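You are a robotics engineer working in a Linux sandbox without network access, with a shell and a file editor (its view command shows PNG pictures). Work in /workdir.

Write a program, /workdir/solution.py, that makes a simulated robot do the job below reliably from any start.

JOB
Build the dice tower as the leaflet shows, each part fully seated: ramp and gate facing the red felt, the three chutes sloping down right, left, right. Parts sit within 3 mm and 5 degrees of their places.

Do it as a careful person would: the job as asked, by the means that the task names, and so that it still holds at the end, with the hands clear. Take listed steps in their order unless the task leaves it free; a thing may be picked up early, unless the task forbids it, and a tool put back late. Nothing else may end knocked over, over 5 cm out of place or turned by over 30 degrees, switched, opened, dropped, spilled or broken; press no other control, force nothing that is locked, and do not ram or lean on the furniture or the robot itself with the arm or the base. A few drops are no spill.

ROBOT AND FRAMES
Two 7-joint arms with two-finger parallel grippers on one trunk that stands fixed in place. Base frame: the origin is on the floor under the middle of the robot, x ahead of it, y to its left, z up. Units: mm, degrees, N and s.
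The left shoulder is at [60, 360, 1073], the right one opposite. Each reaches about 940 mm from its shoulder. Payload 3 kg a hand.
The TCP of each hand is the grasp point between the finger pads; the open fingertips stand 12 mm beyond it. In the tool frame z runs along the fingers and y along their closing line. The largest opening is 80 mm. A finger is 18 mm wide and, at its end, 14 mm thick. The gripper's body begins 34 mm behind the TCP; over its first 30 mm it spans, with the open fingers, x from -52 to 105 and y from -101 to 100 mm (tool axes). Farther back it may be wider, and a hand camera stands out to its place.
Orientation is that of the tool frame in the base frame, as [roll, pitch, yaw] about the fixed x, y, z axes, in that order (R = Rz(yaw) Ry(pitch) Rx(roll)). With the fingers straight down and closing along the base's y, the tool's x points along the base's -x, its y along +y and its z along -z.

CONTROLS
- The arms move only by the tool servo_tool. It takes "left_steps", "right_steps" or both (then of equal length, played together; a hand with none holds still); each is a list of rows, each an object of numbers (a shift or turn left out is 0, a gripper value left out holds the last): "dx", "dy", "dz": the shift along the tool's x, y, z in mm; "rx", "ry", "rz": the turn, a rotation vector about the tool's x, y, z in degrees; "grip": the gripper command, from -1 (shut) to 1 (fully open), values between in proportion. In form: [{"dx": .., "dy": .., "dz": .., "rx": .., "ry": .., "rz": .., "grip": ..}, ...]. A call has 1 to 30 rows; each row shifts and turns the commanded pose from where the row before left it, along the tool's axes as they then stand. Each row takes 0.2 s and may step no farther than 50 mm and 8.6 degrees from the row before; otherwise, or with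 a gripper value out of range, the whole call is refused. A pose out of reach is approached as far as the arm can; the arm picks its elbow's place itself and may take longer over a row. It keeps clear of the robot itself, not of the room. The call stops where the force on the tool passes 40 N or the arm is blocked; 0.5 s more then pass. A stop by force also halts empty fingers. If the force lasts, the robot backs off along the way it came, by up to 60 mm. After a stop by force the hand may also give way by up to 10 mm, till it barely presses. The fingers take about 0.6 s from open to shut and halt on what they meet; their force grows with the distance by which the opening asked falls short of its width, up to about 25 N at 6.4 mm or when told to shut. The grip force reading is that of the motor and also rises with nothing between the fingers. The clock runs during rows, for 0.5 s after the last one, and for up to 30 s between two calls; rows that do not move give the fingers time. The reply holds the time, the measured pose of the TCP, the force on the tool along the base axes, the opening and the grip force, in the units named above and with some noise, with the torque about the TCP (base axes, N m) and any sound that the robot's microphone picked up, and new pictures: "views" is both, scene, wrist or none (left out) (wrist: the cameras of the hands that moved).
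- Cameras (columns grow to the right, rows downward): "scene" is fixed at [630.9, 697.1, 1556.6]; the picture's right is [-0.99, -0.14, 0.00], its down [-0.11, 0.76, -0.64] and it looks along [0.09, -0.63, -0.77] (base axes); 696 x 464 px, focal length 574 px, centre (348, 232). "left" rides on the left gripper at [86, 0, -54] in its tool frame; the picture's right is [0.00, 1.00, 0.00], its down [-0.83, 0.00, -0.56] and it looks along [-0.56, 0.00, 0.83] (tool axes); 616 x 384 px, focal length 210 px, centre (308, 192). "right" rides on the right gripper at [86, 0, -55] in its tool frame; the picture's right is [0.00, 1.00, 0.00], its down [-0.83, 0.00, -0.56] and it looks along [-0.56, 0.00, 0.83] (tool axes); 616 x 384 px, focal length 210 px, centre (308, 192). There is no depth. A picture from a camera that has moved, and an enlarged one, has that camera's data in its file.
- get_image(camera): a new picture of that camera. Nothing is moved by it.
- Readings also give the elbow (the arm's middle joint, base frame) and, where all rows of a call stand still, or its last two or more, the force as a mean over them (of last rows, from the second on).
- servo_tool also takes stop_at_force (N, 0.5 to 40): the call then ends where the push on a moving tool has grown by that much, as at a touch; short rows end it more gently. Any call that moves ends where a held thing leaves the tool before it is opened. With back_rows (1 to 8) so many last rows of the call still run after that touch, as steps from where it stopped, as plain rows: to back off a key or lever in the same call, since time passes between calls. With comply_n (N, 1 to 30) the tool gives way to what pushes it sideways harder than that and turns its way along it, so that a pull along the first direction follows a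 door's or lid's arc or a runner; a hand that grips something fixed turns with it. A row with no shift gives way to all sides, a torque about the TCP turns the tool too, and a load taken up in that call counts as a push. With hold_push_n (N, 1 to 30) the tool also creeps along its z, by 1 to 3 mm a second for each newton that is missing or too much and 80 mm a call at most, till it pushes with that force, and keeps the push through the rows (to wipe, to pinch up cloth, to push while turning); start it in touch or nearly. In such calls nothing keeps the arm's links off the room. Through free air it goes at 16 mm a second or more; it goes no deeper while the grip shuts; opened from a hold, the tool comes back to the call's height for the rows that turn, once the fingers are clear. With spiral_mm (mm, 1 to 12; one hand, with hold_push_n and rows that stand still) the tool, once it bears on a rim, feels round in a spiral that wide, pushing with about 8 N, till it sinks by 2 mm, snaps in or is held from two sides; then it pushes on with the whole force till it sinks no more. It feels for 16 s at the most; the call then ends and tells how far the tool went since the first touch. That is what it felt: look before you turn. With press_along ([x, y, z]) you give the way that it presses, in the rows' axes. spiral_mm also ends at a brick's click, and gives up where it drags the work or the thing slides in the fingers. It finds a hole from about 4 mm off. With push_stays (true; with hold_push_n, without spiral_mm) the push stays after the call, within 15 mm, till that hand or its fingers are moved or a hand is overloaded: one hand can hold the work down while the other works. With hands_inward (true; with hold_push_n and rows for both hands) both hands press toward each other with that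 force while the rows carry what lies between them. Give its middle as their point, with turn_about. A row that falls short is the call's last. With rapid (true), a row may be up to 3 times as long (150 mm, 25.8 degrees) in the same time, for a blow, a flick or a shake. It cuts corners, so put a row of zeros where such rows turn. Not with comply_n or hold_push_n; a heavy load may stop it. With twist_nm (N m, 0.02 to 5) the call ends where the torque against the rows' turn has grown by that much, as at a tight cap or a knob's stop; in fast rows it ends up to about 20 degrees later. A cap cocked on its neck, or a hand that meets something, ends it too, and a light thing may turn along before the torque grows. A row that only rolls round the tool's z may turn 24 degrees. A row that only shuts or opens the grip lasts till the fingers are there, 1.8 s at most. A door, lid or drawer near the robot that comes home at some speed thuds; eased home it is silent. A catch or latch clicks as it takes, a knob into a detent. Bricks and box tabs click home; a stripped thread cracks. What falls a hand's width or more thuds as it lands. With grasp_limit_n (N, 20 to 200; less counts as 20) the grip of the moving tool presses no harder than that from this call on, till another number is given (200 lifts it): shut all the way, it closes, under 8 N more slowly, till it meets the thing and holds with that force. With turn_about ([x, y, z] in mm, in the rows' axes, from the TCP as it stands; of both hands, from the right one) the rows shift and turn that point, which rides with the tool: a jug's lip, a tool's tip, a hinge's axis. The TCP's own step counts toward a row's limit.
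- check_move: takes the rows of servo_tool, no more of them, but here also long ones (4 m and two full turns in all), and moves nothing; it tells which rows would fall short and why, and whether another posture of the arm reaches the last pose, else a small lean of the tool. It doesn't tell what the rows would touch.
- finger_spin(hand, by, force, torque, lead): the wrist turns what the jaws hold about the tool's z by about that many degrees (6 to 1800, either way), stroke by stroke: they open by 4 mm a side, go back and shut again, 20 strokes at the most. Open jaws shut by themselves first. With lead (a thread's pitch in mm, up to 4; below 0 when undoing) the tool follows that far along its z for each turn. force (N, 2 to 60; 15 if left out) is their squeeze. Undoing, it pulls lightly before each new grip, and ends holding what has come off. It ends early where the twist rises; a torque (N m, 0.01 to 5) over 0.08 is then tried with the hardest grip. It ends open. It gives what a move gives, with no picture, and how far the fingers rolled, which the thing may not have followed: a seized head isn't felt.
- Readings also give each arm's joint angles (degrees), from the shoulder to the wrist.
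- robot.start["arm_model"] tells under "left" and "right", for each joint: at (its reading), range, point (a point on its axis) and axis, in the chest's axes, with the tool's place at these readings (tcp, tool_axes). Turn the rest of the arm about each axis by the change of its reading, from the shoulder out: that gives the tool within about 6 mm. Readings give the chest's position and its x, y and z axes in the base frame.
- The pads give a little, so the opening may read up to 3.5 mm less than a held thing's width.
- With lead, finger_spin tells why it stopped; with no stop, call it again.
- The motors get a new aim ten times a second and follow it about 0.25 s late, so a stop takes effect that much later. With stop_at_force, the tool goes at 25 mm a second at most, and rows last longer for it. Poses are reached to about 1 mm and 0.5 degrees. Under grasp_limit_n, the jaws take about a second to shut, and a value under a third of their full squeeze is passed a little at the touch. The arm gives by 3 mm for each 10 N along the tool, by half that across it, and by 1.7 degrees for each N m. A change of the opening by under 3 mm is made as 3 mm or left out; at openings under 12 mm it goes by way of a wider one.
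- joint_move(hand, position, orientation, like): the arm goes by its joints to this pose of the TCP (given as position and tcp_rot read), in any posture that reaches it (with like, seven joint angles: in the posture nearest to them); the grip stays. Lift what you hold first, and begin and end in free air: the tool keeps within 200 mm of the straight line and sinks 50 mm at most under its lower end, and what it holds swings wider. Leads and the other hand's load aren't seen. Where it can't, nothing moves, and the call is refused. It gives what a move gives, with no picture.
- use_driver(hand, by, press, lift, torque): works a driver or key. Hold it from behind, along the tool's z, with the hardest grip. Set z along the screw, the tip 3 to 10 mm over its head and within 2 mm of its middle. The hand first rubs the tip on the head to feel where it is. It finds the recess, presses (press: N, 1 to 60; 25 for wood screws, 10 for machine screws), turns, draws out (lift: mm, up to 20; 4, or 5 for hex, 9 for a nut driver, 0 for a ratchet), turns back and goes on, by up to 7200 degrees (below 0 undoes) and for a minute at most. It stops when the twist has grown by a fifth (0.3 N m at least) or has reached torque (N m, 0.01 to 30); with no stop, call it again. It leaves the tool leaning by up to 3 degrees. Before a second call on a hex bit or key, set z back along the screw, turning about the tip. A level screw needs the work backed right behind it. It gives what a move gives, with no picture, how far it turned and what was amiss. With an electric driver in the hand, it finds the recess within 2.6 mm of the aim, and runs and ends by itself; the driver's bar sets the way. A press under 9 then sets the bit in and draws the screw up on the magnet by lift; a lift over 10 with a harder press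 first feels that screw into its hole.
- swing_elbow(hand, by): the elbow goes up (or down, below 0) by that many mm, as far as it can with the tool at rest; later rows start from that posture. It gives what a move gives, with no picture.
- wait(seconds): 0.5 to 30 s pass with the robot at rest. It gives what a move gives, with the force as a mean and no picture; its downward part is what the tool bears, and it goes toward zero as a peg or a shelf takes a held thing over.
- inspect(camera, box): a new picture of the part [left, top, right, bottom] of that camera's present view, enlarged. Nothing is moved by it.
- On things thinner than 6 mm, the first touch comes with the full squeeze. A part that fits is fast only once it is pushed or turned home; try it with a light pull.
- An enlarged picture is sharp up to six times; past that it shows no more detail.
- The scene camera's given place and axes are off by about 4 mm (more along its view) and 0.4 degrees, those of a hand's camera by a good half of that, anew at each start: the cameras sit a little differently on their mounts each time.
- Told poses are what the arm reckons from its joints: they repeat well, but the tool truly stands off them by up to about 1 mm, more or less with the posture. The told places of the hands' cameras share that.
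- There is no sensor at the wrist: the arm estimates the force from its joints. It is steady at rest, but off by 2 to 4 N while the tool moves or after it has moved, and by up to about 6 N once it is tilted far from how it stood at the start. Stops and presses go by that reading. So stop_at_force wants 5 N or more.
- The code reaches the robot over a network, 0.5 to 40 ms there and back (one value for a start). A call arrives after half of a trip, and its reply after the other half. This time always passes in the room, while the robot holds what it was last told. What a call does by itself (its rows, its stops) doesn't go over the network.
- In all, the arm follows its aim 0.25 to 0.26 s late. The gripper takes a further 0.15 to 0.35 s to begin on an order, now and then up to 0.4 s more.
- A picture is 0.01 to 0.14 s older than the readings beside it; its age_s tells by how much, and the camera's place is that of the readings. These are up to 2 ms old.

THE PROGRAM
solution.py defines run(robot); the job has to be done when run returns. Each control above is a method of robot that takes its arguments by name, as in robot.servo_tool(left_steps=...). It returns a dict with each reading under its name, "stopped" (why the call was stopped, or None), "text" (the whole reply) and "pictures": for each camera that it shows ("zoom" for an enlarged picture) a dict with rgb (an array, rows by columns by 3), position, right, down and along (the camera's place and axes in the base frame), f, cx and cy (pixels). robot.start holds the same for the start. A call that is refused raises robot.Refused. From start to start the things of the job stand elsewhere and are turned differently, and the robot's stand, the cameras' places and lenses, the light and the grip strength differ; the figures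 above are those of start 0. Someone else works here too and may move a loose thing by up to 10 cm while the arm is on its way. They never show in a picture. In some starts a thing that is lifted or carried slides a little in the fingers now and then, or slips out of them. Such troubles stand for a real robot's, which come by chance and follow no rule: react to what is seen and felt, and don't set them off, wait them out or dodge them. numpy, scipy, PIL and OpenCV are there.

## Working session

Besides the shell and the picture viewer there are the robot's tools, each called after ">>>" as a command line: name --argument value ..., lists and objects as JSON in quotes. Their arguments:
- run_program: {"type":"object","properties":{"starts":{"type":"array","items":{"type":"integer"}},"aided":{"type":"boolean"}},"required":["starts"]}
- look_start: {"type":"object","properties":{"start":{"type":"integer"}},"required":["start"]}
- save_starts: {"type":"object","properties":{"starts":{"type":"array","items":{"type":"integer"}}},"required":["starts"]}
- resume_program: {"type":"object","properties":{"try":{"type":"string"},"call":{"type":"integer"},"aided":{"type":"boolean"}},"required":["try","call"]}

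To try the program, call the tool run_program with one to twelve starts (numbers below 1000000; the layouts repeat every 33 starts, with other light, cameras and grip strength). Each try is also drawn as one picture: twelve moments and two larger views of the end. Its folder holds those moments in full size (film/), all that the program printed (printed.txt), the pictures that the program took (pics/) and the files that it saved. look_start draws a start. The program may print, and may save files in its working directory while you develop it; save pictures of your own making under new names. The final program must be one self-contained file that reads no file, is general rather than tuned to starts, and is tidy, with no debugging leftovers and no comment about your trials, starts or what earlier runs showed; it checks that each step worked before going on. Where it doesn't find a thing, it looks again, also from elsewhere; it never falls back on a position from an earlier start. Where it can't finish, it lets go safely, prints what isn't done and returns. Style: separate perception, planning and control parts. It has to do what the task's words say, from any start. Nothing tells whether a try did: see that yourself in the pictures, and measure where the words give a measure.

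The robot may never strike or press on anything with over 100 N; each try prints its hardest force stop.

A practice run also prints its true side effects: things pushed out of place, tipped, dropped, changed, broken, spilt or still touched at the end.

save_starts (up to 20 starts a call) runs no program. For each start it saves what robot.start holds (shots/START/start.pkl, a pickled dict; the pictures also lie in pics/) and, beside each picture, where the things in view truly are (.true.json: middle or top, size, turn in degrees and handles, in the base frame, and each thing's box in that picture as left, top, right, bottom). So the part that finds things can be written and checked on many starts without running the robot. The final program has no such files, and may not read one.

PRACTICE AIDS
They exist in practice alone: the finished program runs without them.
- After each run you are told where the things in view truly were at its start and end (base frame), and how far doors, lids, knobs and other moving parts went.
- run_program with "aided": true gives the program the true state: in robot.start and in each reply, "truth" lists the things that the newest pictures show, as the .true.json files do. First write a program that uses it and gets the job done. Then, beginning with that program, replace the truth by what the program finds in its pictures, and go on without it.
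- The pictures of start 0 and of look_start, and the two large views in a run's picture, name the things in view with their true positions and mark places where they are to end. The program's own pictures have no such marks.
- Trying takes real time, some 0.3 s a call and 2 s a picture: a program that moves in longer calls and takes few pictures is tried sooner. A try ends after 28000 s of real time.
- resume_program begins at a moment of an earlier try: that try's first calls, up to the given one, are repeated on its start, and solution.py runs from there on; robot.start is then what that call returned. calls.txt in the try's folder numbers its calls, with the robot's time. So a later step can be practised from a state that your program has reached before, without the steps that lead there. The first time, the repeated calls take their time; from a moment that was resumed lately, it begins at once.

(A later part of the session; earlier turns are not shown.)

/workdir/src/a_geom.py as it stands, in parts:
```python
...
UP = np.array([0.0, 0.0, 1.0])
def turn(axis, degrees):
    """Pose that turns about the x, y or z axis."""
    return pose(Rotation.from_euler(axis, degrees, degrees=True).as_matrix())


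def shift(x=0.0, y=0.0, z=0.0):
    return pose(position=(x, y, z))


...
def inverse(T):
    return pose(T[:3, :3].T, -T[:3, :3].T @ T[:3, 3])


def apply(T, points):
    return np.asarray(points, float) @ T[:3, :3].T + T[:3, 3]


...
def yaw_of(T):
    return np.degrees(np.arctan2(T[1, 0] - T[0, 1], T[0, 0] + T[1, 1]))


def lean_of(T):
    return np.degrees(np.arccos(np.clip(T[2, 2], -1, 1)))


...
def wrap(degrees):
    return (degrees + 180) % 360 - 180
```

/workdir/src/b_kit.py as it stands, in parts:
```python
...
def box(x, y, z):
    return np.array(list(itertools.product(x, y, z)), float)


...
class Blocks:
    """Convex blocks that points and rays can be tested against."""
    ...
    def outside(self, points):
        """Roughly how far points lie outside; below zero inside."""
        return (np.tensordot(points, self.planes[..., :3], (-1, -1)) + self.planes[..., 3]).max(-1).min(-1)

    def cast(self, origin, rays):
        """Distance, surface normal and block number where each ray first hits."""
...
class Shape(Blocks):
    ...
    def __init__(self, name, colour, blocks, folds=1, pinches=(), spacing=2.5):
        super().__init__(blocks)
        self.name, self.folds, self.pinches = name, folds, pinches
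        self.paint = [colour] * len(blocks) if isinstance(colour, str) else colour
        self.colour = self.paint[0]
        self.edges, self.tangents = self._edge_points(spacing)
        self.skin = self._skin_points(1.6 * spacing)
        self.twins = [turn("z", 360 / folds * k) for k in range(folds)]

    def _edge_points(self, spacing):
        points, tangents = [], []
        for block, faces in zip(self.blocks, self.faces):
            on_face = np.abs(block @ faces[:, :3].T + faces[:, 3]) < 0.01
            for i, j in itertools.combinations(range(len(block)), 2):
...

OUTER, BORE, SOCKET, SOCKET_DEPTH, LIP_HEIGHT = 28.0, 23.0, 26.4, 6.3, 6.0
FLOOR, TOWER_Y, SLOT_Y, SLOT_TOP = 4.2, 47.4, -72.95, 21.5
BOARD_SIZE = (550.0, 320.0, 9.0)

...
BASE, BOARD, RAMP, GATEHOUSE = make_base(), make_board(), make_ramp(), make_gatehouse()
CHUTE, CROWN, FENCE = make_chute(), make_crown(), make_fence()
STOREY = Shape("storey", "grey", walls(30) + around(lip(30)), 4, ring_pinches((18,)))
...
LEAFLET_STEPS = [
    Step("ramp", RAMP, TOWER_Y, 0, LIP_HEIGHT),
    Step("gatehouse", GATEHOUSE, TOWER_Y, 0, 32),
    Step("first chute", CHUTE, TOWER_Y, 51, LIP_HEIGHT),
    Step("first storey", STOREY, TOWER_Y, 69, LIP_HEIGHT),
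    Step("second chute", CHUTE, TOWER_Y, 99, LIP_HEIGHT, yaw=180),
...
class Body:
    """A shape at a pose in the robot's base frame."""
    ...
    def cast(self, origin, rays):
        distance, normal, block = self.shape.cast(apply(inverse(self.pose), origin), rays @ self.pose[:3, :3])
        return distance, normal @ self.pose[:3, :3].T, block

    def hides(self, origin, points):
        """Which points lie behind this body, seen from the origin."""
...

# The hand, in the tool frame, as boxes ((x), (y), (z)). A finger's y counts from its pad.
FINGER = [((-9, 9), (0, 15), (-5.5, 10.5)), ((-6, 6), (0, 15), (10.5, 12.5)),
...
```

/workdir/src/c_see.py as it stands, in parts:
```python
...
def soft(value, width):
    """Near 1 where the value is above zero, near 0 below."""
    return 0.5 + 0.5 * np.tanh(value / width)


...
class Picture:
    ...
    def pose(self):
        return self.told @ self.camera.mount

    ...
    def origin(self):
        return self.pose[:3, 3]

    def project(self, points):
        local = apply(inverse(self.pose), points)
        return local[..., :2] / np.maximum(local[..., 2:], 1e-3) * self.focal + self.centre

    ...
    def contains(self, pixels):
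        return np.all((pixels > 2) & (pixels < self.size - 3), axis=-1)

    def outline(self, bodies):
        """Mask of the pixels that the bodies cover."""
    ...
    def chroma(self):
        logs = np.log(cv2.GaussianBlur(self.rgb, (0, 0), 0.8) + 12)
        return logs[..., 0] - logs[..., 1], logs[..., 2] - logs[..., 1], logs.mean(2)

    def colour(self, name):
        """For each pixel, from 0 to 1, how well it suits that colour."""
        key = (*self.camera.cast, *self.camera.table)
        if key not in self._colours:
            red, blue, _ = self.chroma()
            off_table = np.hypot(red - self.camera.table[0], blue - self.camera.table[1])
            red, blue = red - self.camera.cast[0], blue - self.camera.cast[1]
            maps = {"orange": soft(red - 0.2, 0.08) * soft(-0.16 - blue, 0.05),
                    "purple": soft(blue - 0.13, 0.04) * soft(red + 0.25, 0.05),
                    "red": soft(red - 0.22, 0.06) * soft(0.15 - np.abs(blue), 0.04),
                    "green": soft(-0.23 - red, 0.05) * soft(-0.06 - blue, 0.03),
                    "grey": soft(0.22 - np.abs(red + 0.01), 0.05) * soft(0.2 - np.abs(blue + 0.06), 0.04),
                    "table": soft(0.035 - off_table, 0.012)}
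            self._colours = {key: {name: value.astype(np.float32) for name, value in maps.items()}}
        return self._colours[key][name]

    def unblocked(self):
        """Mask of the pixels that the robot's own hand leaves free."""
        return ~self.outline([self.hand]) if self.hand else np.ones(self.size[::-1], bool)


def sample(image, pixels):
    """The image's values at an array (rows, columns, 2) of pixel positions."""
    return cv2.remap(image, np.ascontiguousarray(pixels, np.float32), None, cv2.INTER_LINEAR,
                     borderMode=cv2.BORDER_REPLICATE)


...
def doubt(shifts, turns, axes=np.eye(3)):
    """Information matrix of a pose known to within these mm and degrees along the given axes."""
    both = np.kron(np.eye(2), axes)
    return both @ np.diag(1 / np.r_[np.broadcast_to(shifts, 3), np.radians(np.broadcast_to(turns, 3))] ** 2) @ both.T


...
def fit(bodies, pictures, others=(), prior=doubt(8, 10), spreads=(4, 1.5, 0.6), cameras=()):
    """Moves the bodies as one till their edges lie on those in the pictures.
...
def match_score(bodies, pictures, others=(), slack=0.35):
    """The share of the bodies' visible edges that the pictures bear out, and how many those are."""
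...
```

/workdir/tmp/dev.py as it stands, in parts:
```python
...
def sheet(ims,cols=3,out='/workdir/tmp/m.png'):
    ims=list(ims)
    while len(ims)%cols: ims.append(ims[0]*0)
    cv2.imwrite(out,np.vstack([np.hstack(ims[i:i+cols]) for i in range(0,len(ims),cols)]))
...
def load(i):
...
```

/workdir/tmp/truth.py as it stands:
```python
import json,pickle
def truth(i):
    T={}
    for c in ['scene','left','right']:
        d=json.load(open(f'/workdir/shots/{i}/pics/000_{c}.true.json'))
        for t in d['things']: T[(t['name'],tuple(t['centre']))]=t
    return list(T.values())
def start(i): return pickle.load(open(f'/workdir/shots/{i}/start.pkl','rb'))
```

View /workdir/tmp/m.png

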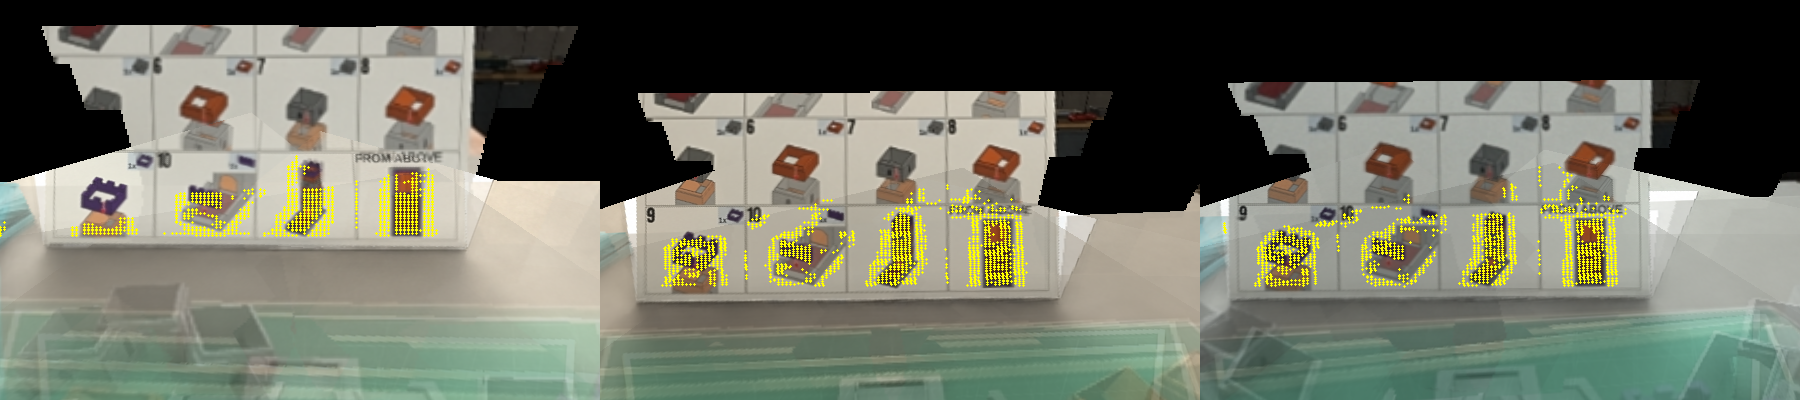

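```bash
cd /workdir; python3 - <<'E'
s=open('/workdir/src/b_kit.py').read()
s=s.replace('''        self.twins = [turn("z", 360 / folds * k) for k in range(folds)]
''','''        self.twins = [turn("z", 360 / folds * k) for k in range(folds)]
        self.hull = Blocks([self.corners])
        cloud = self.middle + np.random.default_rng(0).uniform(-1, 1, (6000, 3)) * (self.size / 2 + 8)
        self.core = cloud[self.outside(cloud) < -1][:200]
        self.halo = cloud[np.abs(self.hull.outside(cloud) - 5) < 3][:200]
''')
s=s.replace('''

OUTER, BORE,''','''
    def rests(self):
        """The ways in which it can lie on a level top, with its middle over the origin."""
        poses, weight = {}, self.core.mean(0)
        for *normal, offset in self.hull.faces[0]:
            normal = np.array(normal)
            if self.hull.outside(weight - normal * (weight @ normal + offset)) < 0.01:
                kind = max(tuple((twin[:3, :3] @ normal).round(1)) for twin in self.twins)
                lying = pose(Rotation.align_vectors([-UP], [normal])[0].as_matrix())
                poses[kind] = shift(*-apply(lying, self.middle)[:2], -offset) @ lying
        return list(poses.values())


OUTER, BORE,''')
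s=s.replace('''# The hand, in the tool''','''class Ground:
    """The work board's top and the table round it."""

    def __init__(self, where):
        self.pose = where
        self.middle, self.top = where[:3, 3], where[2, 3]

    def beyond(self, points):
        """How far points lie outside the board, seen from above; below zero inside."""
        return (np.abs(apply(inverse(self.pose), points)[..., :2]) - np.array(BOARD_SIZE[:2]) / 2).max(-1)

    def gaps(self, points, margin=0.0):
        """How high points stand over what is under them."""
        return points[..., 2] - self.top + BOARD_SIZE[2] * (self.beyond(points) > margin)


# The hand, in the tool''')
open('/workdir/src/b_kit.py','w').write(s)

s=open('/workdir/src/d_find.py').read()
s+='''

def find_leaflet(pictures, ground):
    """Points on the leaflet's face: the leaning plane behind the board on which the pictures agree."""
    grid = ground.middle + np.stack(np.mgrid[130:430:4, -360:360:4, 10:300:4], -1).reshape(75, -1, 3)
    total, squares, views = np.zeros((3, *grid.shape[:2]), np.float32)
    for picture in pictures:
        tone, pixels = picture.tone.mean(2), picture.project(grid)
        detail = np.tanh((cv2.GaussianBlur(tone, (0, 0), 1.2) - cv2.GaussianBlur(tone, (0, 0), 5)) / 0.06)
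        seen = picture.contains(pixels) * sample(ndimage.minimum_filter(picture.unblocked(), 11).astype("f"), pixels)
        value = sample(detail, pixels) * seen
        total, squares, views = total + value, squares + value ** 2, views + seen
    agreeing = ((total ** 2 - squares) / np.maximum(views * (views - 1), 6)).ravel()
    points = grid.reshape(-1, 3)[np.argsort(-agreeing)[:6000]]
    planes = []
    for yaw, lean in itertools.product(np.arange(-30, 31, 1.5), range(0, 41, 2)):
        frame = shift(*ground.middle) @ turn("z", yaw) @ turn("y", lean) @ shift(-200)
        votes = np.convolve(np.bincount((apply(inverse(frame), points)[:, 0] / 3).astype(int).clip(0)), [1, 2, 1], "same")
        planes.append((votes.max(), frame @ shift(3 * votes.argmax() + 1.5)))
    frame = max(planes, key=lambda plane: plane[0])[1]
    local = apply(inverse(frame), points)
    left, right = np.percentile(local[np.abs(local[:, 0]) < 4, 1], (3, 97))
    foot = (ground.top - frame[2, 3]) / frame[2, 2] - 10
    return apply(frame, box([-5], np.arange(left - 55, right + 55, 10), foot + np.arange(0, 340, 10)))


# ======================================================================================
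# Perception: finding loose parts
# ======================================================================================

class Evidence:
    """For each part colour, how surely the cells of a space hold it: it must show so from all sides."""

    CELL, COLOURS = 3.0, ("orange", "purple", "grey")

    def __init__(self, pictures, low, high, known):
        self.low = np.asarray(low, float)
        grid = box(*[np.arange(a, b, self.CELL) for a, b in zip(low, high)]).astype(np.float32)
        counts = [len(np.arange(a, b, self.CELL)) for a, b in zip(low, high)]
        grid = grid.reshape(counts[0], -1, 3)
        sums = np.zeros((*grid.shape[:2], 4), np.float32)
        for picture in pictures:
            telling = picture.unblocked().astype(np.float32)
            for body in known:
                telling *= 1 - picture.outline([body]) * np.max([picture.colour(c) for c in set(body.shape.paint)], 0)
            empty = np.maximum(picture.colour("green"), picture.colour("table"))
            votes = [1.3 * picture.colour(name) * (1 - empty) - 0.3 - 2.5 * empty for name in self.COLOURS]
            pixels = picture.project(grid)
            sums += sample(np.dstack(votes + [empty * 0 + 1]) * telling[..., None], pixels) * picture.contains(pixels)[..., None]
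        shares = (sums[..., :3] / np.maximum(sums[..., 3:], min(3, len(pictures)))).clip(0, 1).reshape(*counts, 3)
        self.cells = {name: np.pad(shares[1:-1, 1:-1, 1:-1, k], 1) for k, name in enumerate(self.COLOURS)}

    def at(self, colour, points):
        cells = self.cells[colour]
        index = ((points - self.low) / self.CELL + 0.5).astype(int).clip(0, np.array(cells.shape) - 1)
        return cells[index[..., 0], index[..., 1], index[..., 2]]

    def spots(self, colour):
        """Where, seen from above, that colour gathers."""
        depth = ndimage.gaussian_filter(self.cells[colour].sum(2).clip(0, 8) * self.CELL, 16 / self.CELL)
        peaks = np.argwhere((depth == ndimage.maximum_filter(depth, 11)) & (depth > 2))
        return self.low[:2] + self.CELL * peaks

    def weigh(self, shape, ground, rotations, places):
        """Sets the shape down with its middle over each place. Returns how well it suits, and the origins."""
        def placed(points):
            return (points - shape.middle) @ np.swapaxes(rotations, -1, -2) + middles[..., None, :]

        middles = np.concatenate([places, np.zeros_like(places[..., :1])], -1)
        middles[..., 2] = -ground.gaps(placed(shape.feet)).min(-1)
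        suits = self.at(shape.colour, placed(shape.core)).mean(-1) - self.at(shape.colour, placed(shape.halo)).mean(-1)
        return suits, middles

    def guesses(self, shape, ground, spot):
        """Poses of the shape near that spot that suit the evidence, best first, each with its merit."""
        random = np.random.default_rng(0)
        rests = shape.rests()
        rotations = np.array([(turn("z", yaw) @ rest)[:3, :3] for rest in rests for yaw in range(0, 360, 30)])
        lowest = np.repeat([apply(rest, shape.middle)[2] for rest in rests], 12)
        places = np.tile(spot, (len(rotations), 1))
        for step, spread in enumerate(np.geomspace(9, 1, 16)):
            scatter = random.normal(0, spread, (len(places), 20, 5)) * (np.arange(20) > 0)[:, None]
            scatter[..., 2:4] *= random.random((len(places), 20, 1)) < 0.4
            turns = Rotation.from_rotvec(scatter[..., 2:].reshape(-1, 3), degrees=True).as_matrix()
            tried = turns.reshape(-1, 20, 3, 3) @ rotations[:, None]
            suits, middles = self.weigh(shape, ground, tried, places[:, None] + scatter[..., :2])
            merit = suits - 0.01 * (middles[..., 2] - ground.top - lowest[:, None]).clip(0)
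            row = np.argsort(-merit.max(1))[:max(len(places) * 3 // 4, 16) if step > 2 else None]
            best = row, merit.argmax(1)[row]
            rotations, middles, merit, lowest = tried[best], middles[best], merit[best], lowest[row]
            places = middles[:, :2]
        return [(value, pose(rotation, middle - rotation @ shape.middle))
                for value, rotation, middle in zip(merit, rotations, middles)]


def cover_score(body, pictures, others):
    """How well the pixels that the body covers agree with those of its colour round it."""
    both = either = 0.0
    for picture in pictures:
        pixels = picture.project(apply(body.pose, body.shape.corners))
        low, high = np.maximum(pixels.min(0) - 3, 3), np.minimum(pixels.max(0) + 3, picture.size - 4)
        if (high - low).min() < 8:
            continue
        pixels = np.stack(np.meshgrid(*np.linspace(low, high, 28).T), -1)
        suits = sample(picture.colour(body.shape.colour) * (1 - picture.colour("table")), pixels).ravel()
        rays = picture.rays(pixels).reshape(-1, 3)
        depth = body.cast(picture.origin, rays)[0]
        ends = picture.origin + rays * np.minimum(depth, 1000)[:, None]
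        seen = np.ones(len(rays), bool)
        for other in list(others) + [picture.hand]:
            if other is not None and other is not body:
                seen &= ~other.hides(picture.origin, ends)
        both += (suits * np.isfinite(depth))[seen].sum()
        either += np.maximum(suits, np.isfinite(depth))[seen].sum()
    return both / max(either, 1.0)


def likeness(body, pictures, others):
    return (match_score([body], pictures, others)[0] + cover_score(body, pictures, others)) / 2


def best_way_round(body, pictures, others):
    """Turns a ring by the quarter turns that leave its outside the same; returns the best likeness."""
    quarters = 4 if body.shape in (CHUTE, GATEHOUSE) else 1
    ways = [Body(body.shape, body.pose @ turn("z", 90 * quarter)) for quarter in range(quarters)]
    scores = [likeness(way, pictures, [other for other in others if other is not body]) for way in ways]
    body.pose, body.scores = ways[np.argmax(scores)].pose, np.round(scores, 2)
    return max(scores)


def find_parts(wanted, pictures, ground, known, middle, half):
    """Bodies for as many of the wanted shapes as the pictures show within half of the middle."""
    evidence = Evidence(pictures, np.r_[middle[:2] - half, ground.top - 15], np.r_[middle[:2] + half, ground.top + 90], known)
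    candidates = []
    for colour in {shape.colour for shape in wanted}:
        for spot in evidence.spots(colour):
            guesses = [(merit, Body(shape, where)) for shape in set(wanted) if shape.colour == colour
                       for merit, where in evidence.guesses(shape, ground, spot)]
            guesses.sort(key=lambda guess: -guess[0])
            taken = []
            for merit, body in guesses:
                if merit > max(0.25, guesses[0][0] - 0.15) and len(taken) < 5 and not any(
                        body.shape is shape and same_outside(body.shape, body.pose, where) for shape, where in taken):
                    taken.append((body.shape, body.pose))
                    fit([body], pictures, known, doubt(4, 8), (3, 1.5))
                    candidates.append((best_way_round(body, pictures, known), merit, body))
    return candidates


def same_outside(shape, first, second):
    """Whether the shape fills about the same space at both poses, the same way up."""
    corners = apply(inverse(first) @ second, shape.corners)
    return first[:3, 2] @ second[:3, 2] > 0.9 and shape.hull.outside(corners).max() < 6
'''
open('/workdir/src/d_find.py','w').write(s)
s=open('/workdir/src/b_kit.py').read()
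s=s.replace('''        self.core = cloud''','''        rim = self.edges[self.hull.outside(self.edges) > -0.1]
        self.feet = np.vstack([self.corners, rim[::len(rim) // 80 + 1]])
        self.core = cloud''')
open('/workdir/src/b_kit.py','w').write(s)
E
cd tmp; python3 t3.py 0 1 25 | grep -c . ; cat > t6.py <<'E'
from dev import *
from d_find import *
for sh in (RAMP,GATEHOUSE,CHUTE,STOREY,CROWN,FENCE): print(sh.name,len(sh.rests()),len(sh.core),len(sh.halo),len(sh.feet),len(sh.skin))
for i in map(int,sys.argv[1:]):
    d,board,b=pickle.load(open(f'cal{i}.pkl','rb')); b.shape=BASE
    g=Ground(shift(*board.pose[:3,3])@turn('z',yaw_of(board.pose))); t=time.time()
    C=find_parts([s.shape for s in LEAFLET_STEPS],d['wide'],g,[b],g.middle,np.array([260,380]))
    print(i,time.time()-t,g.top)
    for s,m,B in C:
        T=min(d['truth'],key=lambda t:np.linalg.norm(t['centre']-B.middle))
        print(f"{B.shape.name:9} {s:.2f} m{m:.2f} {B.scores} lean {lean_of(B.pose):.0f} | {T['name']} d{(B.middle-T['centre']).round()} dyaw {wrap(yaw_of(B.pose)-T['yaw']):.0f} tilt {T['tilt']}")
E
python3 t6.py 0 25
```

```text
24
ramp 5 200 200 76 1594
gatehouse 7 200 200 84 1827
chute 7 200 200 86 1146
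storey 4 200 200 89 1304
crown 3 200 200 77 997
fence 4 200 200 86 900
0 13.920389175415039 748.4297185428883
chute     0.63 m0.77 [0.63 0.58 0.55 0.57] lean 179 | dice chute d[ 0.  1. -7.] dyaw -52 tilt 0
chute     0.77 m0.72 [0.77 0.67 0.61 0.66] lean 0 | dice chute d[ 0.  1. -1.] dyaw 1 tilt 0
ramp      0.68 m0.72 [0.68] lean 141 | dice ramp d[  4.   0. -13.] dyaw -179 tilt 0
ramp      0.56 m0.71 [0.56] lean 89 | dice ramp d[ 5. -0.  6.] dyaw -178 tilt 0
ramp      0.52 m0.71 [0.52] lean 143 | dice ramp d[  4.   0. -14.] dyaw -2 tilt 0
ramp      0.86 m0.71 [0.86] lean 0 | dice ramp d[-1.  1. -0.] dyaw -0 tilt 0
ramp      0.86 m0.70 [0.86] lean 0 | dice ramp d[-1.  1. -0.] dyaw -0 tilt 0
chute     0.60 m0.58 [0.55 0.54 0.56 0.6 ] lean 10 | dice chute d[ 0.  1. -2.] dyaw -0 tilt 9
chute     0.38 m0.57 [0.37 0.38 0.37 0.37] lean 143 | dice chute d[ 1. -4.  4.] dyaw 1 tilt 9
chute     0.48 m0.57 [0.48 0.47 0.44 0.44] lean 172 | dice chute d[ 1.  3. -2.] dyaw -99 tilt 9
chute     0.50 m0.55 [0.5  0.48 0.45 0.45] lean 172 | dice chute d[ 1.  2. -7.] dyaw 13 tilt 9
chute     0.51 m0.54 [0.51 0.46 0.45 0.47] lean 2 | dice chute d[ 0.  1. -4.] dyaw 2 tilt 9
chute     0.59 m0.77 [0.59 0.54 0.53 0.56] lean 179 | dice chute d[-1.  1. -6.] dyaw -137 tilt 0
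chute     0.73 m0.74 [0.73 0.64 0.6  0.65] lean 0 | dice chute d[-1.  2. -0.] dyaw 0 tilt 0
storey    0.33 m0.35 [0.33] lean 107 | dice ramp d[-131.   84.   12.] dyaw 79 tilt 0
storey    0.31 m0.34 [0.31] lean 70 | dice ramp d[-130.   80.   15.] dyaw -58 tilt 0
storey    0.32 m0.33 [0.32] lean 115 | dice ramp d[-130.   70.   13.] dyaw 125 tilt 0
gatehouse 0.32 m0.30 [0.31 0.32 0.3  0.31] lean 90 | dice ramp d[-132.   77.   13.] dyaw -54 tilt 0
gatehouse 0.30 m0.30 [0.29 0.29 0.27 0.3 ] lean 106 | dice ramp d[-131.   79.   15.] dyaw -54 tilt 0
storey    0.67 m0.80 [0.67] lean 0 | tower storey d[-0.  1. -1.] dyaw -90 tilt 0
storey    0.54 m0.80 [0.54] lean 175 | tower storey d[ 0.  2. -4.] dyaw -5 tilt 0
gatehouse 0.70 m0.64 [0.66 0.7  0.67 0.64] lean 0 | gatehouse d[0. 1. 0.] dyaw 1 tilt 0
gatehouse 0.57 m0.61 [0.55 0.57 0.55 0.56] lean 179 | gatehouse d[ 0.  0. -5.] dyaw -11 tilt 0
storey    0.36 m0.52 [0.36] lean 90 | gatehouse d[20.  1. -1.] dyaw -170 tilt 0
gatehouse 0.54 m0.52 [0.53 0.52 0.51 0.54] lean 176 | gatehouse d[-0.  1. -2.] dyaw -31 tilt 0
storey    0.46 m0.52 [0.46] lean 84 | gatehouse d[-0. 13.  0.] dyaw -87 tilt 0
gatehouse 0.49 m0.53 [0.49 0.49 0.48 0.48] lean 171 | gatehouse d[-2. -3. -1.] dyaw 114 tilt 0
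gatehouse 0.40 m0.42 [0.4  0.4  0.39 0.39] lean 127 | gatehouse d[ 1. -3.  8.] dyaw 176 tilt 0
storey    0.69 m0.67 [0.69] lean 0 | tower storey d[-0.  3. -0.] dyaw 90 tilt 0
storey    0.58 m0.67 [0.58] lean 176 | tower storey d[-0.  2. -5.] dyaw 36 tilt 0
gatehouse 0.46 m0.54 [0.46 0.43 0.44 0.45] lean 177 | tower storey d[-1.  3.  6.] dyaw -143 tilt 0
fence     0.76 m0.88 [0.76] lean 1 | dice fence d[-0.  2. -0.] dyaw -179 tilt 0
fence     0.72 m0.86 [0.72] lean 180 | dice fence d[-0.  2.  1.] dyaw -180 tilt 0
fence     0.73 m0.81 [0.73] lean 180 | dice fence d[-0.  2.  1.] dyaw -133 tilt 0
fence     0.35 m0.67 [0.35] lean 24 | tower crown d[24. -8. -3.] dyaw -179 tilt 13
fence     0.37 m0.64 [0.37] lean 168 | tower crown d[23. -9. -2.] dyaw -80 tilt 13
fence     0.35 m0.64 [0.35] lean 175 | tower crown d[ -7. -21.  -3.] dyaw -84 tilt 13
crown     0.47 m0.63 [0.47] lean 165 | tower crown d[ 0.  2. -1.] dyaw 49 tilt 13
fence     0.35 m0.63 [0.35] lean 10 | tower crown d[ -7. -20.   0.] dyaw 90 tilt 13
25 17.72101902961731 747.19465386518
ramp      0.42 m0.64 [0.42] lean 0 | dice ramp d[-22.   4.  -6.] dyaw -172 tilt 15
ramp      0.50 m0.60 [0.5] lean 76 | dice ramp d[-9.  2.  2.] dyaw 179 tilt 15
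ramp      0.73 m0.59 [0.73] lean 154 | dice ramp d[ -2.   1. -16.] dyaw 163 tilt 15
chute     0.40 m0.59 [0.38 0.4  0.38 0.36] lean 168 | dice ramp d[-3. -4. -7.] dyaw -56 tilt 15
chute     0.41 m0.59 [0.39 0.41 0.39 0.37] lean 168 | dice ramp d[-3. -1. -8.] dyaw -62 tilt 15
chute     0.38 m0.68 [0.37 0.37 0.38 0.37] lean 106 | dice chute d[-11.   4.   9.] dyaw -0 tilt 0
chute     0.72 m0.67 [0.72 0.64 0.58 0.62] lean 0 | dice chute d[ 0. -1. -2.] dyaw 0 tilt 0
chute     0.59 m0.67 [0.59 0.55 0.52 0.54] lean 179 | dice chute d[ 0. -1. -8.] dyaw -79 tilt 0
chute     0.38 m0.65 [0.38 0.38 0.37 0.37] lean 109 | dice chute d[-12.   5.   4.] dyaw 6 tilt 0
chute     0.42 m0.64 [0.42 0.42 0.42 0.42] lean 102 | dice chute d[-12.   3.   9.] dyaw -175 tilt 0
chute     0.61 m0.79 [0.61 0.54 0.52 0.57] lean 177 | dice chute d[ 1. -1. -7.] dyaw 57 tilt 0
chute     0.72 m0.76 [0.72 0.63 0.57 0.63] lean 0 | dice chute d[ 1. -0. -1.] dyaw 1 tilt 0
ramp      0.42 m0.70 [0.42] lean 94 | dice chute d[18.  8. 12.] dyaw 89 tilt 0
ramp      0.44 m0.67 [0.44] lean 95 | dice chute d[17.  6.  9.] dyaw 86 tilt 0
chute     0.60 m0.82 [0.6  0.55 0.51 0.54] lean 179 | dice chute d[-1.  0. -8.] dyaw 28 tilt 0
chute     0.74 m0.79 [0.74 0.65 0.6  0.65] lean 1 | dice chute d[-1.  0. -2.] dyaw -0 tilt 0
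ramp      0.22 m0.39 [0.22] lean 114 | tower storey d[ 95. -47.  -4.] dyaw -34 tilt 0
ramp      0.20 m0.37 [0.2] lean 102 | tower storey d[109. -45.   5.] dyaw -97 tilt 0
ramp      0.19 m0.36 [0.19] lean 24 | tower storey d[112. -40.  -5.] dyaw 116 tilt 0
ramp      0.22 m0.36 [0.22] lean 78 | tower storey d[108. -39.   6.] dyaw -73 tilt 0
ramp      0.19 m0.36 [0.19] lean 101 | tower storey d[ 91. -45.  -7.] dyaw -31 tilt 0
storey    0.25 m0.26 [0.25] lean 168 | dice ramp d[-60.   6.  -2.] dyaw 179 tilt 15
gatehouse 0.24 m0.26 [0.24 0.22 0.23 0.23] lean 170 | dice ramp d[-54.   7.  10.] dyaw 139 tilt 15
storey    0.38 m0.25 [0.38] lean 123 | dice ramp d[-54. -24.   6.] dyaw 18 tilt 15
storey    0.69 m0.73 [0.69] lean 1 | tower storey d[-1.  1. -2.] dyaw -89 tilt 0
storey    0.57 m0.71 [0.57] lean 180 | tower storey d[-1.  1. -8.] dyaw 143 tilt 0
storey    0.52 m0.66 [0.52] lean 175 | tower storey d[-1.  1.  2.] dyaw -2 tilt 0
gatehouse 0.44 m0.60 [0.44 0.44 0.44 0.44] lean 176 | tower storey d[-2.  2.  5.] dyaw -170 tilt 0
storey    0.41 m0.54 [0.41] lean 131 | gatehouse d[ 4. -1.  2.] dyaw -87 tilt 0
gatehouse 0.58 m0.54 [0.58 0.57 0.56 0.56] lean 89 | gatehouse d[ 1. -0. -2.] dyaw -178 tilt 0
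gatehouse 0.69 m0.54 [0.63 0.67 0.69 0.62] lean 0 | gatehouse d[ 1.  0. -1.] dyaw 0 tilt 0
gatehouse 0.42 m0.53 [0.41 0.4  0.42 0.4 ] lean 126 | gatehouse d[-0.  2.  4.] dyaw -172 tilt 0
gatehouse 0.47 m0.51 [0.47 0.46 0.46 0.47] lean 173 | gatehouse d[0. 1. 4.] dyaw -76 tilt 0
storey    0.63 m0.70 [0.63] lean 2 | tower storey d[-1.  1. -2.] dyaw 179 tilt 0
storey    0.53 m0.70 [0.53] lean 178 | tower storey d[-2.  2. -6.] dyaw 72 tilt 0
storey    0.63 m0.64 [0.63] lean 1 | tower storey d[-1.  1. -2.] dyaw 90 tilt 0
gatehouse 0.43 m0.58 [0.42 0.4  0.41 0.43] lean 177 | tower storey d[-1.  1.  6.] dyaw -142 tilt 0
fence     0.75 m0.73 [0.75] lean 99 | dice fence d[ 0.  0. -3.] dyaw 173 tilt 99
fence     0.65 m0.70 [0.65] lean 85 | dice fence d[ 0.  0. -2.] dyaw 6 tilt 99
fence     0.35 m0.70 [0.35] lean 7 | dice fence d[ 5. -2.  7.] dyaw -1 tilt 99
fence     0.39 m0.64 [0.39] lean 178 | dice fence d[ 3. -3.  4.] dyaw -27 tilt 99
fence     0.37 m0.63 [0.37] lean 8 | dice fence d[ 8. -3.  5.] dyaw -178 tilt 99
crown     0.79 m0.93 [0.79] lean 0 | tower crown d[ 0.  0. -2.] dyaw 90 tilt 0
crown     0.56 m0.91 [0.56] lean 179 | tower crown d[ 0.  0. -2.] dyaw 34 tilt 0
fence     0.48 m0.84 [0.48] lean 3 | tower crown d[-24.  -1.  -2.] dyaw -179 tilt 0
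fence     0.47 m0.84 [0.47] lean 3 | tower crown d[-2. 24. -2.] dyaw 89 tilt 0
fence     0.47 m0.84 [0.47] lean 177 | tower crown d[-23.  -3.  -1.] dyaw -12 tilt 0
fence     0.32 m0.36 [0.32] lean 99 | tower storey d[ 114. -150.    1.] dyaw 70 tilt 0
fence     0.29 m0.33 [0.29] lean 79 | tower storey d[ 113. -150.    2.] dyaw -62 tilt 0
fence     0.29 m0.33 [0.29] lean 104 | tower storey d[ 117. -141.    2.] dyaw -33 tilt 0
fence     0.28 m0.32 [0.28] lean 102 | tower storey d[ 111. -149.    1.] dyaw 83 tilt 0
fence     0.29 m0.32 [0.29] lean 72 | tower storey d[ 111. -152.    3.] dyaw -67 tilt 0
fence     0.19 m0.31 [0.19] lean 126 | tower storey d[121. -30.  -0.] dyaw 165 tilt 0
fence     0.17 m0.31 [0.17] lean 90 | tower storey d[115. -49.   2.] dyaw 164 tilt 0
fence     0.20 m0.30 [0.2] lean 102 | tower storey d[122. -33.   3.] dyaw -151 tilt 0
fence     0.14 m0.29 [0.14] lean 98 | tower storey d[119. -30.   1.] dyaw 85 tilt 0
fence     0.18 m0.29 [0.18] lean 84 | tower storey d[125. -32.   1.] dyaw 33 tilt 0
```

```bash
cd /workdir/tmp; cat >> dev.py <<'E'
def crop(p,point,half=50,out=220,img=None):
    u=p.project(point); q=apply(inverse(p.pose),point); h=half*p.focal/q[2]
    M=np.array([[out/2/h,0,out/2-u[0]*out/2/h],[0,out/2/h,out/2-u[1]*out/2/h]])
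    return cv2.warpAffine((p.rgb[...,::-1] if img is None else img).astype(np.uint8),M,(out,out),flags=cv2.INTER_CUBIC)
E
python3 - <<'E'
from dev import *
from d_find import *
d,board,b=pickle.load(open(f'cal0.pkl','rb'))
ims=[]
for pt in ([713,-173,757],[806,-155,758]):
    ims+=[crop(p,np.array(pt,float)) for p in d['wide']]
    ims+=[crop(p,np.array(pt,float),img=np.dstack([p.colour('purple'),p.colour('table')*.5,p.colour('orange')])*255) for p in d['wide']]
sheet(ims,7)
p=d['wide'][5]; u=p.project(np.array([713,-173,757.])).astype(int)
r,bl,l=p.chroma()
print(p.rgb[u[1],u[0]-25:u[0]+25:3].astype(int).tolist()); print((r[u[1],u[0]-25:u[0]+25:3]).round(2),(bl[u[1],u[0]-25:u[0]+25:3]).round(2))
E
```

```text
[[255, 248, 207], [255, 211, 164], [93, 36, 23], [57, 42, 37], [57, 45, 38], [77, 66, 58], [80, 67, 61], [89, 72, 67], [110, 59, 30], [255, 162, 92], [255, 163, 95], [252, 175, 108], [255, 204, 142], [255, 225, 162], [255, 231, 173], [255, 235, 180], [164, 78, 31]]
[0.12 0.19 0.74 0.28 0.2  0.15 0.15 0.17 0.4  0.44 0.43 0.34 0.21 0.13
 0.09 0.09 0.51] [-0.21 -0.26 -0.33 -0.11 -0.13 -0.1  -0.08 -0.08 -0.34 -0.51 -0.5  -0.44
 -0.34 -0.3  -0.27 -0.26 -0.49]
```

View /workdir/tmp/m.png

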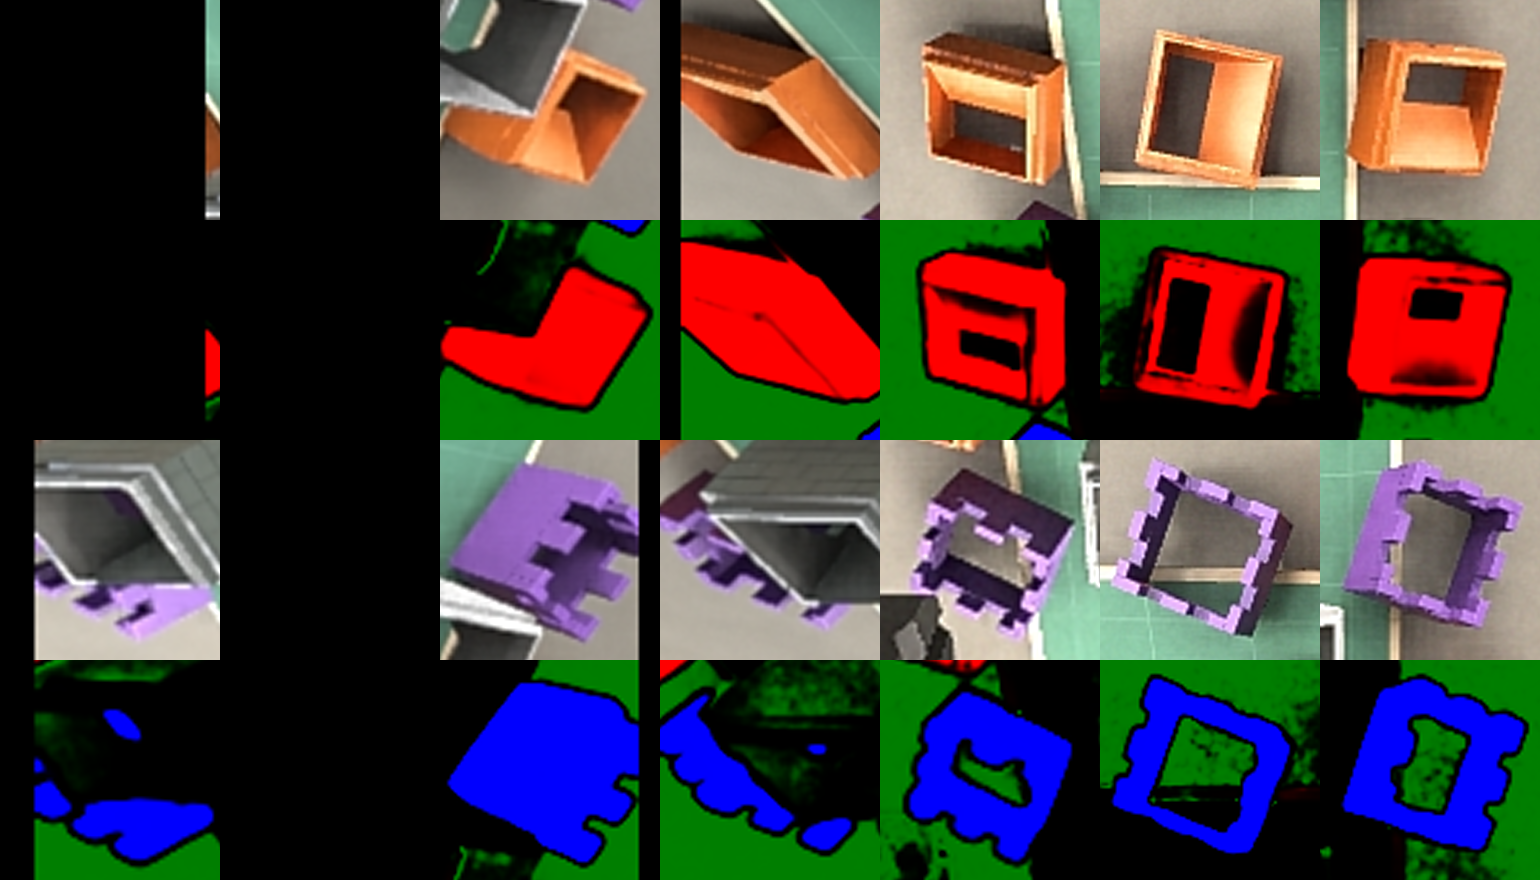

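```bash
cd /workdir; python3 - <<'E'
s=open('/workdir/src/c_see.py').read()
s=s.replace('''            maps = {"orange": soft(red - 0.2, 0.08) * soft(-0.16 - blue, 0.05),
''','''            glaring = soft(self.rgb[..., 0] - 248, 4) * soft(-0.21 - blue, 0.03)
            maps = {"orange": np.maximum(soft(red - 0.2, 0.08) * soft(-0.16 - blue, 0.05), glaring),
''')
open('/workdir/src/c_see.py','w').write(s)

s=open('/workdir/src/d_find.py').read()
a=s.index('    def guesses(self'); b=s.index('def cover_score')
s=s[:a]+'''    def climb(self, shape, ground, spot, rest):
        """A few poses near that spot and that way up which suit the evidence, each with its merit."""
        random = np.random.default_rng(0)
        rotations = np.array([(turn("z", yaw) @ rest)[:3, :3] for yaw in range(0, 360, 30)])
        places, level = np.tile(spot, (len(rotations), 1)), ground.top + apply(rest, shape.middle)[2]
        for step, spread in enumerate(np.geomspace(9, 1, 14)):
            scatter = random.normal(0, spread, (len(places), 20, 5)) * (np.arange(20) > 0)[:, None]
            scatter[..., 2:4] *= random.random((len(places), 20, 1)) < 0.4
            turns = Rotation.from_rotvec(scatter[..., 2:].reshape(-1, 3), degrees=True).as_matrix()
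            tried = turns.reshape(-1, 20, 3, 3) @ rotations[:, None]
            suits, middles = self.weigh(shape, ground, tried, places[:, None] + scatter[..., :2])
            merit = suits - 0.025 * (middles[..., 2] - level).clip(0)
            rows = np.argsort(-merit.max(1))[:max(14 - 2 * step, 5)]
            best = rows, merit.argmax(1)[rows]
            rotations, middles, merit = tried[best], middles[best], merit[best]
            places = middles[:, :2]
        return [(value, pose(rotation, middle - rotation @ shape.middle))
                for value, rotation, middle in zip(merit, rotations, middles)]

    def guesses(self, shape, ground, spot):
        """The likeliest poses of the shape near that spot; an upright one is given the lead."""
        found = [(merit + 0.1 * (rest[2, 2] > 0.9), where) for rest in shape.rests()
                 for merit, where in self.climb(shape, ground, spot, rest)]
        found.sort(key=lambda guess: -guess[0])
        poses = []
        for merit, where in found:
            if merit > max(0.38, found[0][0] - 0.22) and not any(same_outside(shape, where, other) for other in poses):
                poses.append(where)
        return poses[:6]


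def same_outside(shape, first, second):
    """Whether the shape fills about the same space at both poses, the same way up."""
    corners = apply(inverse(first) @ second, shape.corners)
    return first[:3, 2] @ second[:3, 2] > 0.95 and shape.hull.outside(corners).max() < 6


'''+s[b:s.index('def find_parts')]+'''def overlap(first, second):
    return (first.shape.hull.outside(apply(inverse(first.pose) @ second.pose, second.shape.core)) < 0).mean()


def find_parts(wanted, pictures, ground, known):
    """Bodies for as many of the wanted shapes as the pictures show on and round the board."""
    span = np.abs(ground.pose[:3, :3]) @ BOARD_SIZE / 2 + [120, 120, 0]
    evidence = Evidence(pictures, ground.middle - span - 10 * UP, ground.middle + span + 85 * UP, known)
    candidates = []
    for shape in dict.fromkeys(wanted):
        for spot in evidence.spots(shape.colour):
            for where in evidence.guesses(shape, ground, spot):
                body = Body(shape, where)
                fit([body], pictures, known, doubt(4, 8), (3.5, 1.5))
                candidates.append((best_way_round(body, pictures, known) + 0.02 * body.pose[2, 2], body))
    found, missing = [], list(wanted)
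    for score, body in sorted(candidates, key=lambda candidate: -candidate[0]):
        if score > 0.45 and body.shape in missing and all(overlap(other, body) < 0.15 for other in found):
            missing.remove(body.shape)
            found.append(body); body.first = score
            body.rival = max([s for s, b in candidates if overlap(body, b) > 0.15 and not (b.shape is body.shape and same_outside(b.shape, b.pose, body.pose))] + [0])
    for body in found:
        fit([body], pictures, known + found, doubt(2, 4), (1.5, 0.8))
        best_way_round(body, pictures, known + found)
    print("rest", max([s for s, b in candidates if all(overlap(o, b) < 0.15 for o in found)] + [0]), len(candidates))
    return found
'''
open('/workdir/src/d_find.py','w').write(s)
E
cd tmp; cat > t6.py <<'E'
from dev import *
from d_find import *
for i in map(int,sys.argv[1:]):
    d,board,b=pickle.load(open(f'cal{i}.pkl','rb')); b.shape=BASE
    for p in d['wide']: p._colours={}
    g=Ground(shift(*board.pose[:3,3])@turn('z',yaw_of(board.pose))); t=time.time()
    C=find_parts([s.shape for s in LEAFLET_STEPS[:]],d['wide'],g,[b])
    print(i,round(time.time()-t),g.top.round(1),len(C))
    for B in C:
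        T=min(d['truth'],key=lambda t:np.linalg.norm(t['centre']-B.middle))
        f=360/B.shape.folds
        print(f" {B.shape.name:9} {B.first:.2f} rival {B.rival:.2f} {B.scores} lean {lean_of(B.pose):.0f}/{T['tilt']} {'' if B.shape.name in T['name'] else 'WRONG'} d{(B.middle-T['centre']).round()} dyaw {(yaw_of(B.pose)-T['yaw']+f/2)%f-f/2:.0f}")
E
python3 t6.py 0 1 25
```

```text
rest 0.28672974670854245 79
0 21 748.4 9
 ramp      0.88 rival 0.62 [0.88] lean 0/0  d[-1.  1. -0.] dyaw -0
 chute     0.79 rival 0.61 [0.77 0.67 0.61 0.66] lean 0/0  d[ 0.  0. -1.] dyaw 1
 fence     0.78 rival 0.71 [0.76] lean 1/0  d[-0.  2. -0.] dyaw 1
 chute     0.76 rival 0.56 [0.75 0.66 0.61 0.66] lean 0/0  d[-1.  1. -0.] dyaw -0
 gatehouse 0.72 rival 0.55 [0.7  0.67 0.64 0.66] lean 0/0  d[0. 1. 0.] dyaw 1
 storey    0.71 rival 0.56 [0.69] lean 0/0  d[-1.  2. -0.] dyaw -0
 storey    0.69 rival 0.54 [0.67] lean 0/0  d[-0.  1. -1.] dyaw -0
 chute     0.68 rival 0.53 [0.69 0.62 0.58 0.63] lean 10/9  d[ 1.  1. -1.] dyaw 0
 crown     0.63 rival 0.45 [0.75] lean 12/13  d[ 1.  1. -1.] dyaw 1
rest 0.30051282043605054 86
1 25 747.7 9
 crown     0.85 rival 0.56 [0.82] lean 0/0  d[ 0.  1. -1.] dyaw -1
 ramp      0.84 rival 0.64 [0.82] lean 1/0  d[ 1.  0. -1.] dyaw 0
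 fence     0.80 rival 0.71 [0.78] lean 18/19  d[ 1. -0. -1.] dyaw -1
 chute     0.79 rival 0.60 [0.77 0.67 0.62 0.68] lean 0/0  d[ 1.  0. -1.] dyaw -1
 chute     0.75 rival 0.55 [0.73 0.65 0.62 0.66] lean 1/0  d[-1. -1. -2.] dyaw -0
 chute     0.75 rival 0.60 [0.73 0.64 0.58 0.63] lean 0/0  d[ 0.  1. -1.] dyaw -1
 gatehouse 0.74 rival 0.55 [0.72 0.64 0.67 0.67] lean 0/0  d[-0. -0. -1.] dyaw -1
 storey    0.67 rival 0.46 [0.65] lean 0/0  d[ 1. -0. -1.] dyaw 0
 storey    0.63 rival 0.47 [0.61] lean 12/11  d[ 1.  0. -1.] dyaw -1
rest 0.38654435440913043 94
25 24 747.2 9
 crown     0.81 rival 0.54 [0.79] lean 0/0  d[ 0.  0. -2.] dyaw 0
 ramp      0.79 rival 0.52 [0.77] lean 16/15  d[-1.  0. -2.] dyaw -1
 chute     0.76 rival 0.58 [0.74 0.65 0.6  0.65] lean 0/0  d[-1.  0. -2.] dyaw -0
 fence     0.75 rival 0.65 [0.75] lean 99/99  d[ 0.  0. -2.] dyaw -7
 chute     0.74 rival 0.59 [0.72 0.63 0.57 0.63] lean 0/0  d[ 1. -0. -1.] dyaw 0
 chute     0.74 rival 0.55 [0.72 0.64 0.58 0.62] lean 0/0  d[ 0. -1. -2.] dyaw 0
 storey    0.71 rival 0.56 [0.69] lean 1/0  d[-1.  1. -2.] dyaw 1
 gatehouse 0.71 rival 0.58 [0.69 0.62 0.63 0.67] lean 1/0  d[ 1.  0. -1.] dyaw 0
 storey    0.65 rival 0.51 [0.63] lean 2/0  d[-1.  1. -2.] dyaw -1
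```

```bash
cd /workdir/tmp; python3 - <<'E'
from truth import *
import numpy as np
S=start(0)
for k,v in S['arm_model']['left'].items(): print(k,np.round(v,2).tolist())
print([ (i,np.round(start(i)['chest position']).tolist()) for i in range(0,33,6)])
E
```

```text
at [1.72, -8.71, 3.69, 131.44, 0.6, 57.23, 5.05]
range [[-164.0, 164.0], [-99.0, 99.0], [-164.0, 164.0], [6.0, 174.0], [-164.0, 164.0], [-33.0, 179.0], [-209.0, 119.0]]
point [[60.0, 360.0, 0.0], [60.0, 360.0, 0.0], [12.2, 361.4, 312.4], [93.3, 353.7, 324.8], [459.5, 320.7, 186.5], [459.5, 320.7, 186.5], [547.2, 313.0, 79.6]]
axis [[0.0, 0.0, -1.0], [0.03, 1.0, 0.0], [0.15, -0.0, -0.99], [0.09, 1.0, 0.01], [-0.84, 0.07, 0.54], [0.09, 1.0, 0.0], [-0.0, -0.0, 1.0]]Traceback (most recent call last):
  File "<stdin>", line 4, in <module>
    return _wrapfunc(a, 'round', decimals=decimals, out=out)
    return _wrapit(obj, method, *args, **kwds)
    result = getattr(arr, method)(*args, **kwds)
numpy._core._exceptions._UFuncOutputCastingError: Cannot cast ufunc 'multiply' output from dtype('float64') to dtype('bool') with casting rule 'same_kind'
```

```bash
cd /workdir/tmp; cat t1.py | head -60; ls ../runs/007_start3 ../runs/008_start3
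```

```text
t0=__import__('time').time()
from dev import *
print(time.time()-t0,[(s.name,len(s.edges),len(s.skin),s.planes.shape) for s in (BASE,BOARD,RAMP,GATEHOUSE,CHUTE,CROWN,FENCE,STOREY)])
cams=dict(left=Camera(),right=Camera())
P={}
for x in sorted(glob.glob('/workdir/runs/006*/v_*.pkl')):
    v=pickle.load(open(x,'rb')); P.setdefault(x.split('_')[-1][:-4],[]).append(Picture(v,cams[v['hand']],pose(v['R'],v['tcp']),80))
TR=dict(slot=(BASE,715,72,-89),ramp=(RAMP,574,225,-117),chute=(CHUTE,686,244,-162),storey=(STOREY,813,184,-82),fence=(FENCE,684,304,179),crown=(CROWN,716,-75,112),gate=(GATEHOUSE,818,-41,-95))
P['slot']+=P['lip']; rng=np.random.default_rng(1); ims=[]
for k,(s,x,y,a) in TR.items():
    T=shift(x,y,749)@turn('z',a); b=Body(s,T); t0=time.time()
    c=[P[k][0].camera] if k in('slot','crown') else []
    sc=fit([b],P[k],cameras=c,spreads=(5,3,1.5,.6,.6)); print(k,round(sc,2),ps(b.pose),round(time.time()-t0,2),[twist_between(np.eye(4),q.mount).round(4) for q in c])
    ims.append(overlay([b],P[k][1]))
    for p in P[k][:6]:
        R=[]
        for n in range(4):
            b2=Body(s,nudged(b.pose,np.r_[rng.normal(size=3)*2.5,rng.normal(size=3)*.04])); t0=time.time()
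            sc=fit([b2],[p],prior=doubt(4,4)); R.append('%.2f:%.2f/%.2f'%(sc,*gap(b.pose,b2.pose)))
        print('   ',R,round(time.time()-t0,2))
sheet(ims[:6])
../runs/007_start3:
calls.txt
film
film.png
pics
printed.txt
solution.py
v_001_big.pkl
v_002_small.pkl
v_003_big.pkl
v_004_small.pkl
v_005_big.pkl
v_006_small.pkl
v_007_small.pkl
v_008_under.pkl

../runs/008_start3:
calls.txt
film
film.png
pics
printed.txt
solution.py
```

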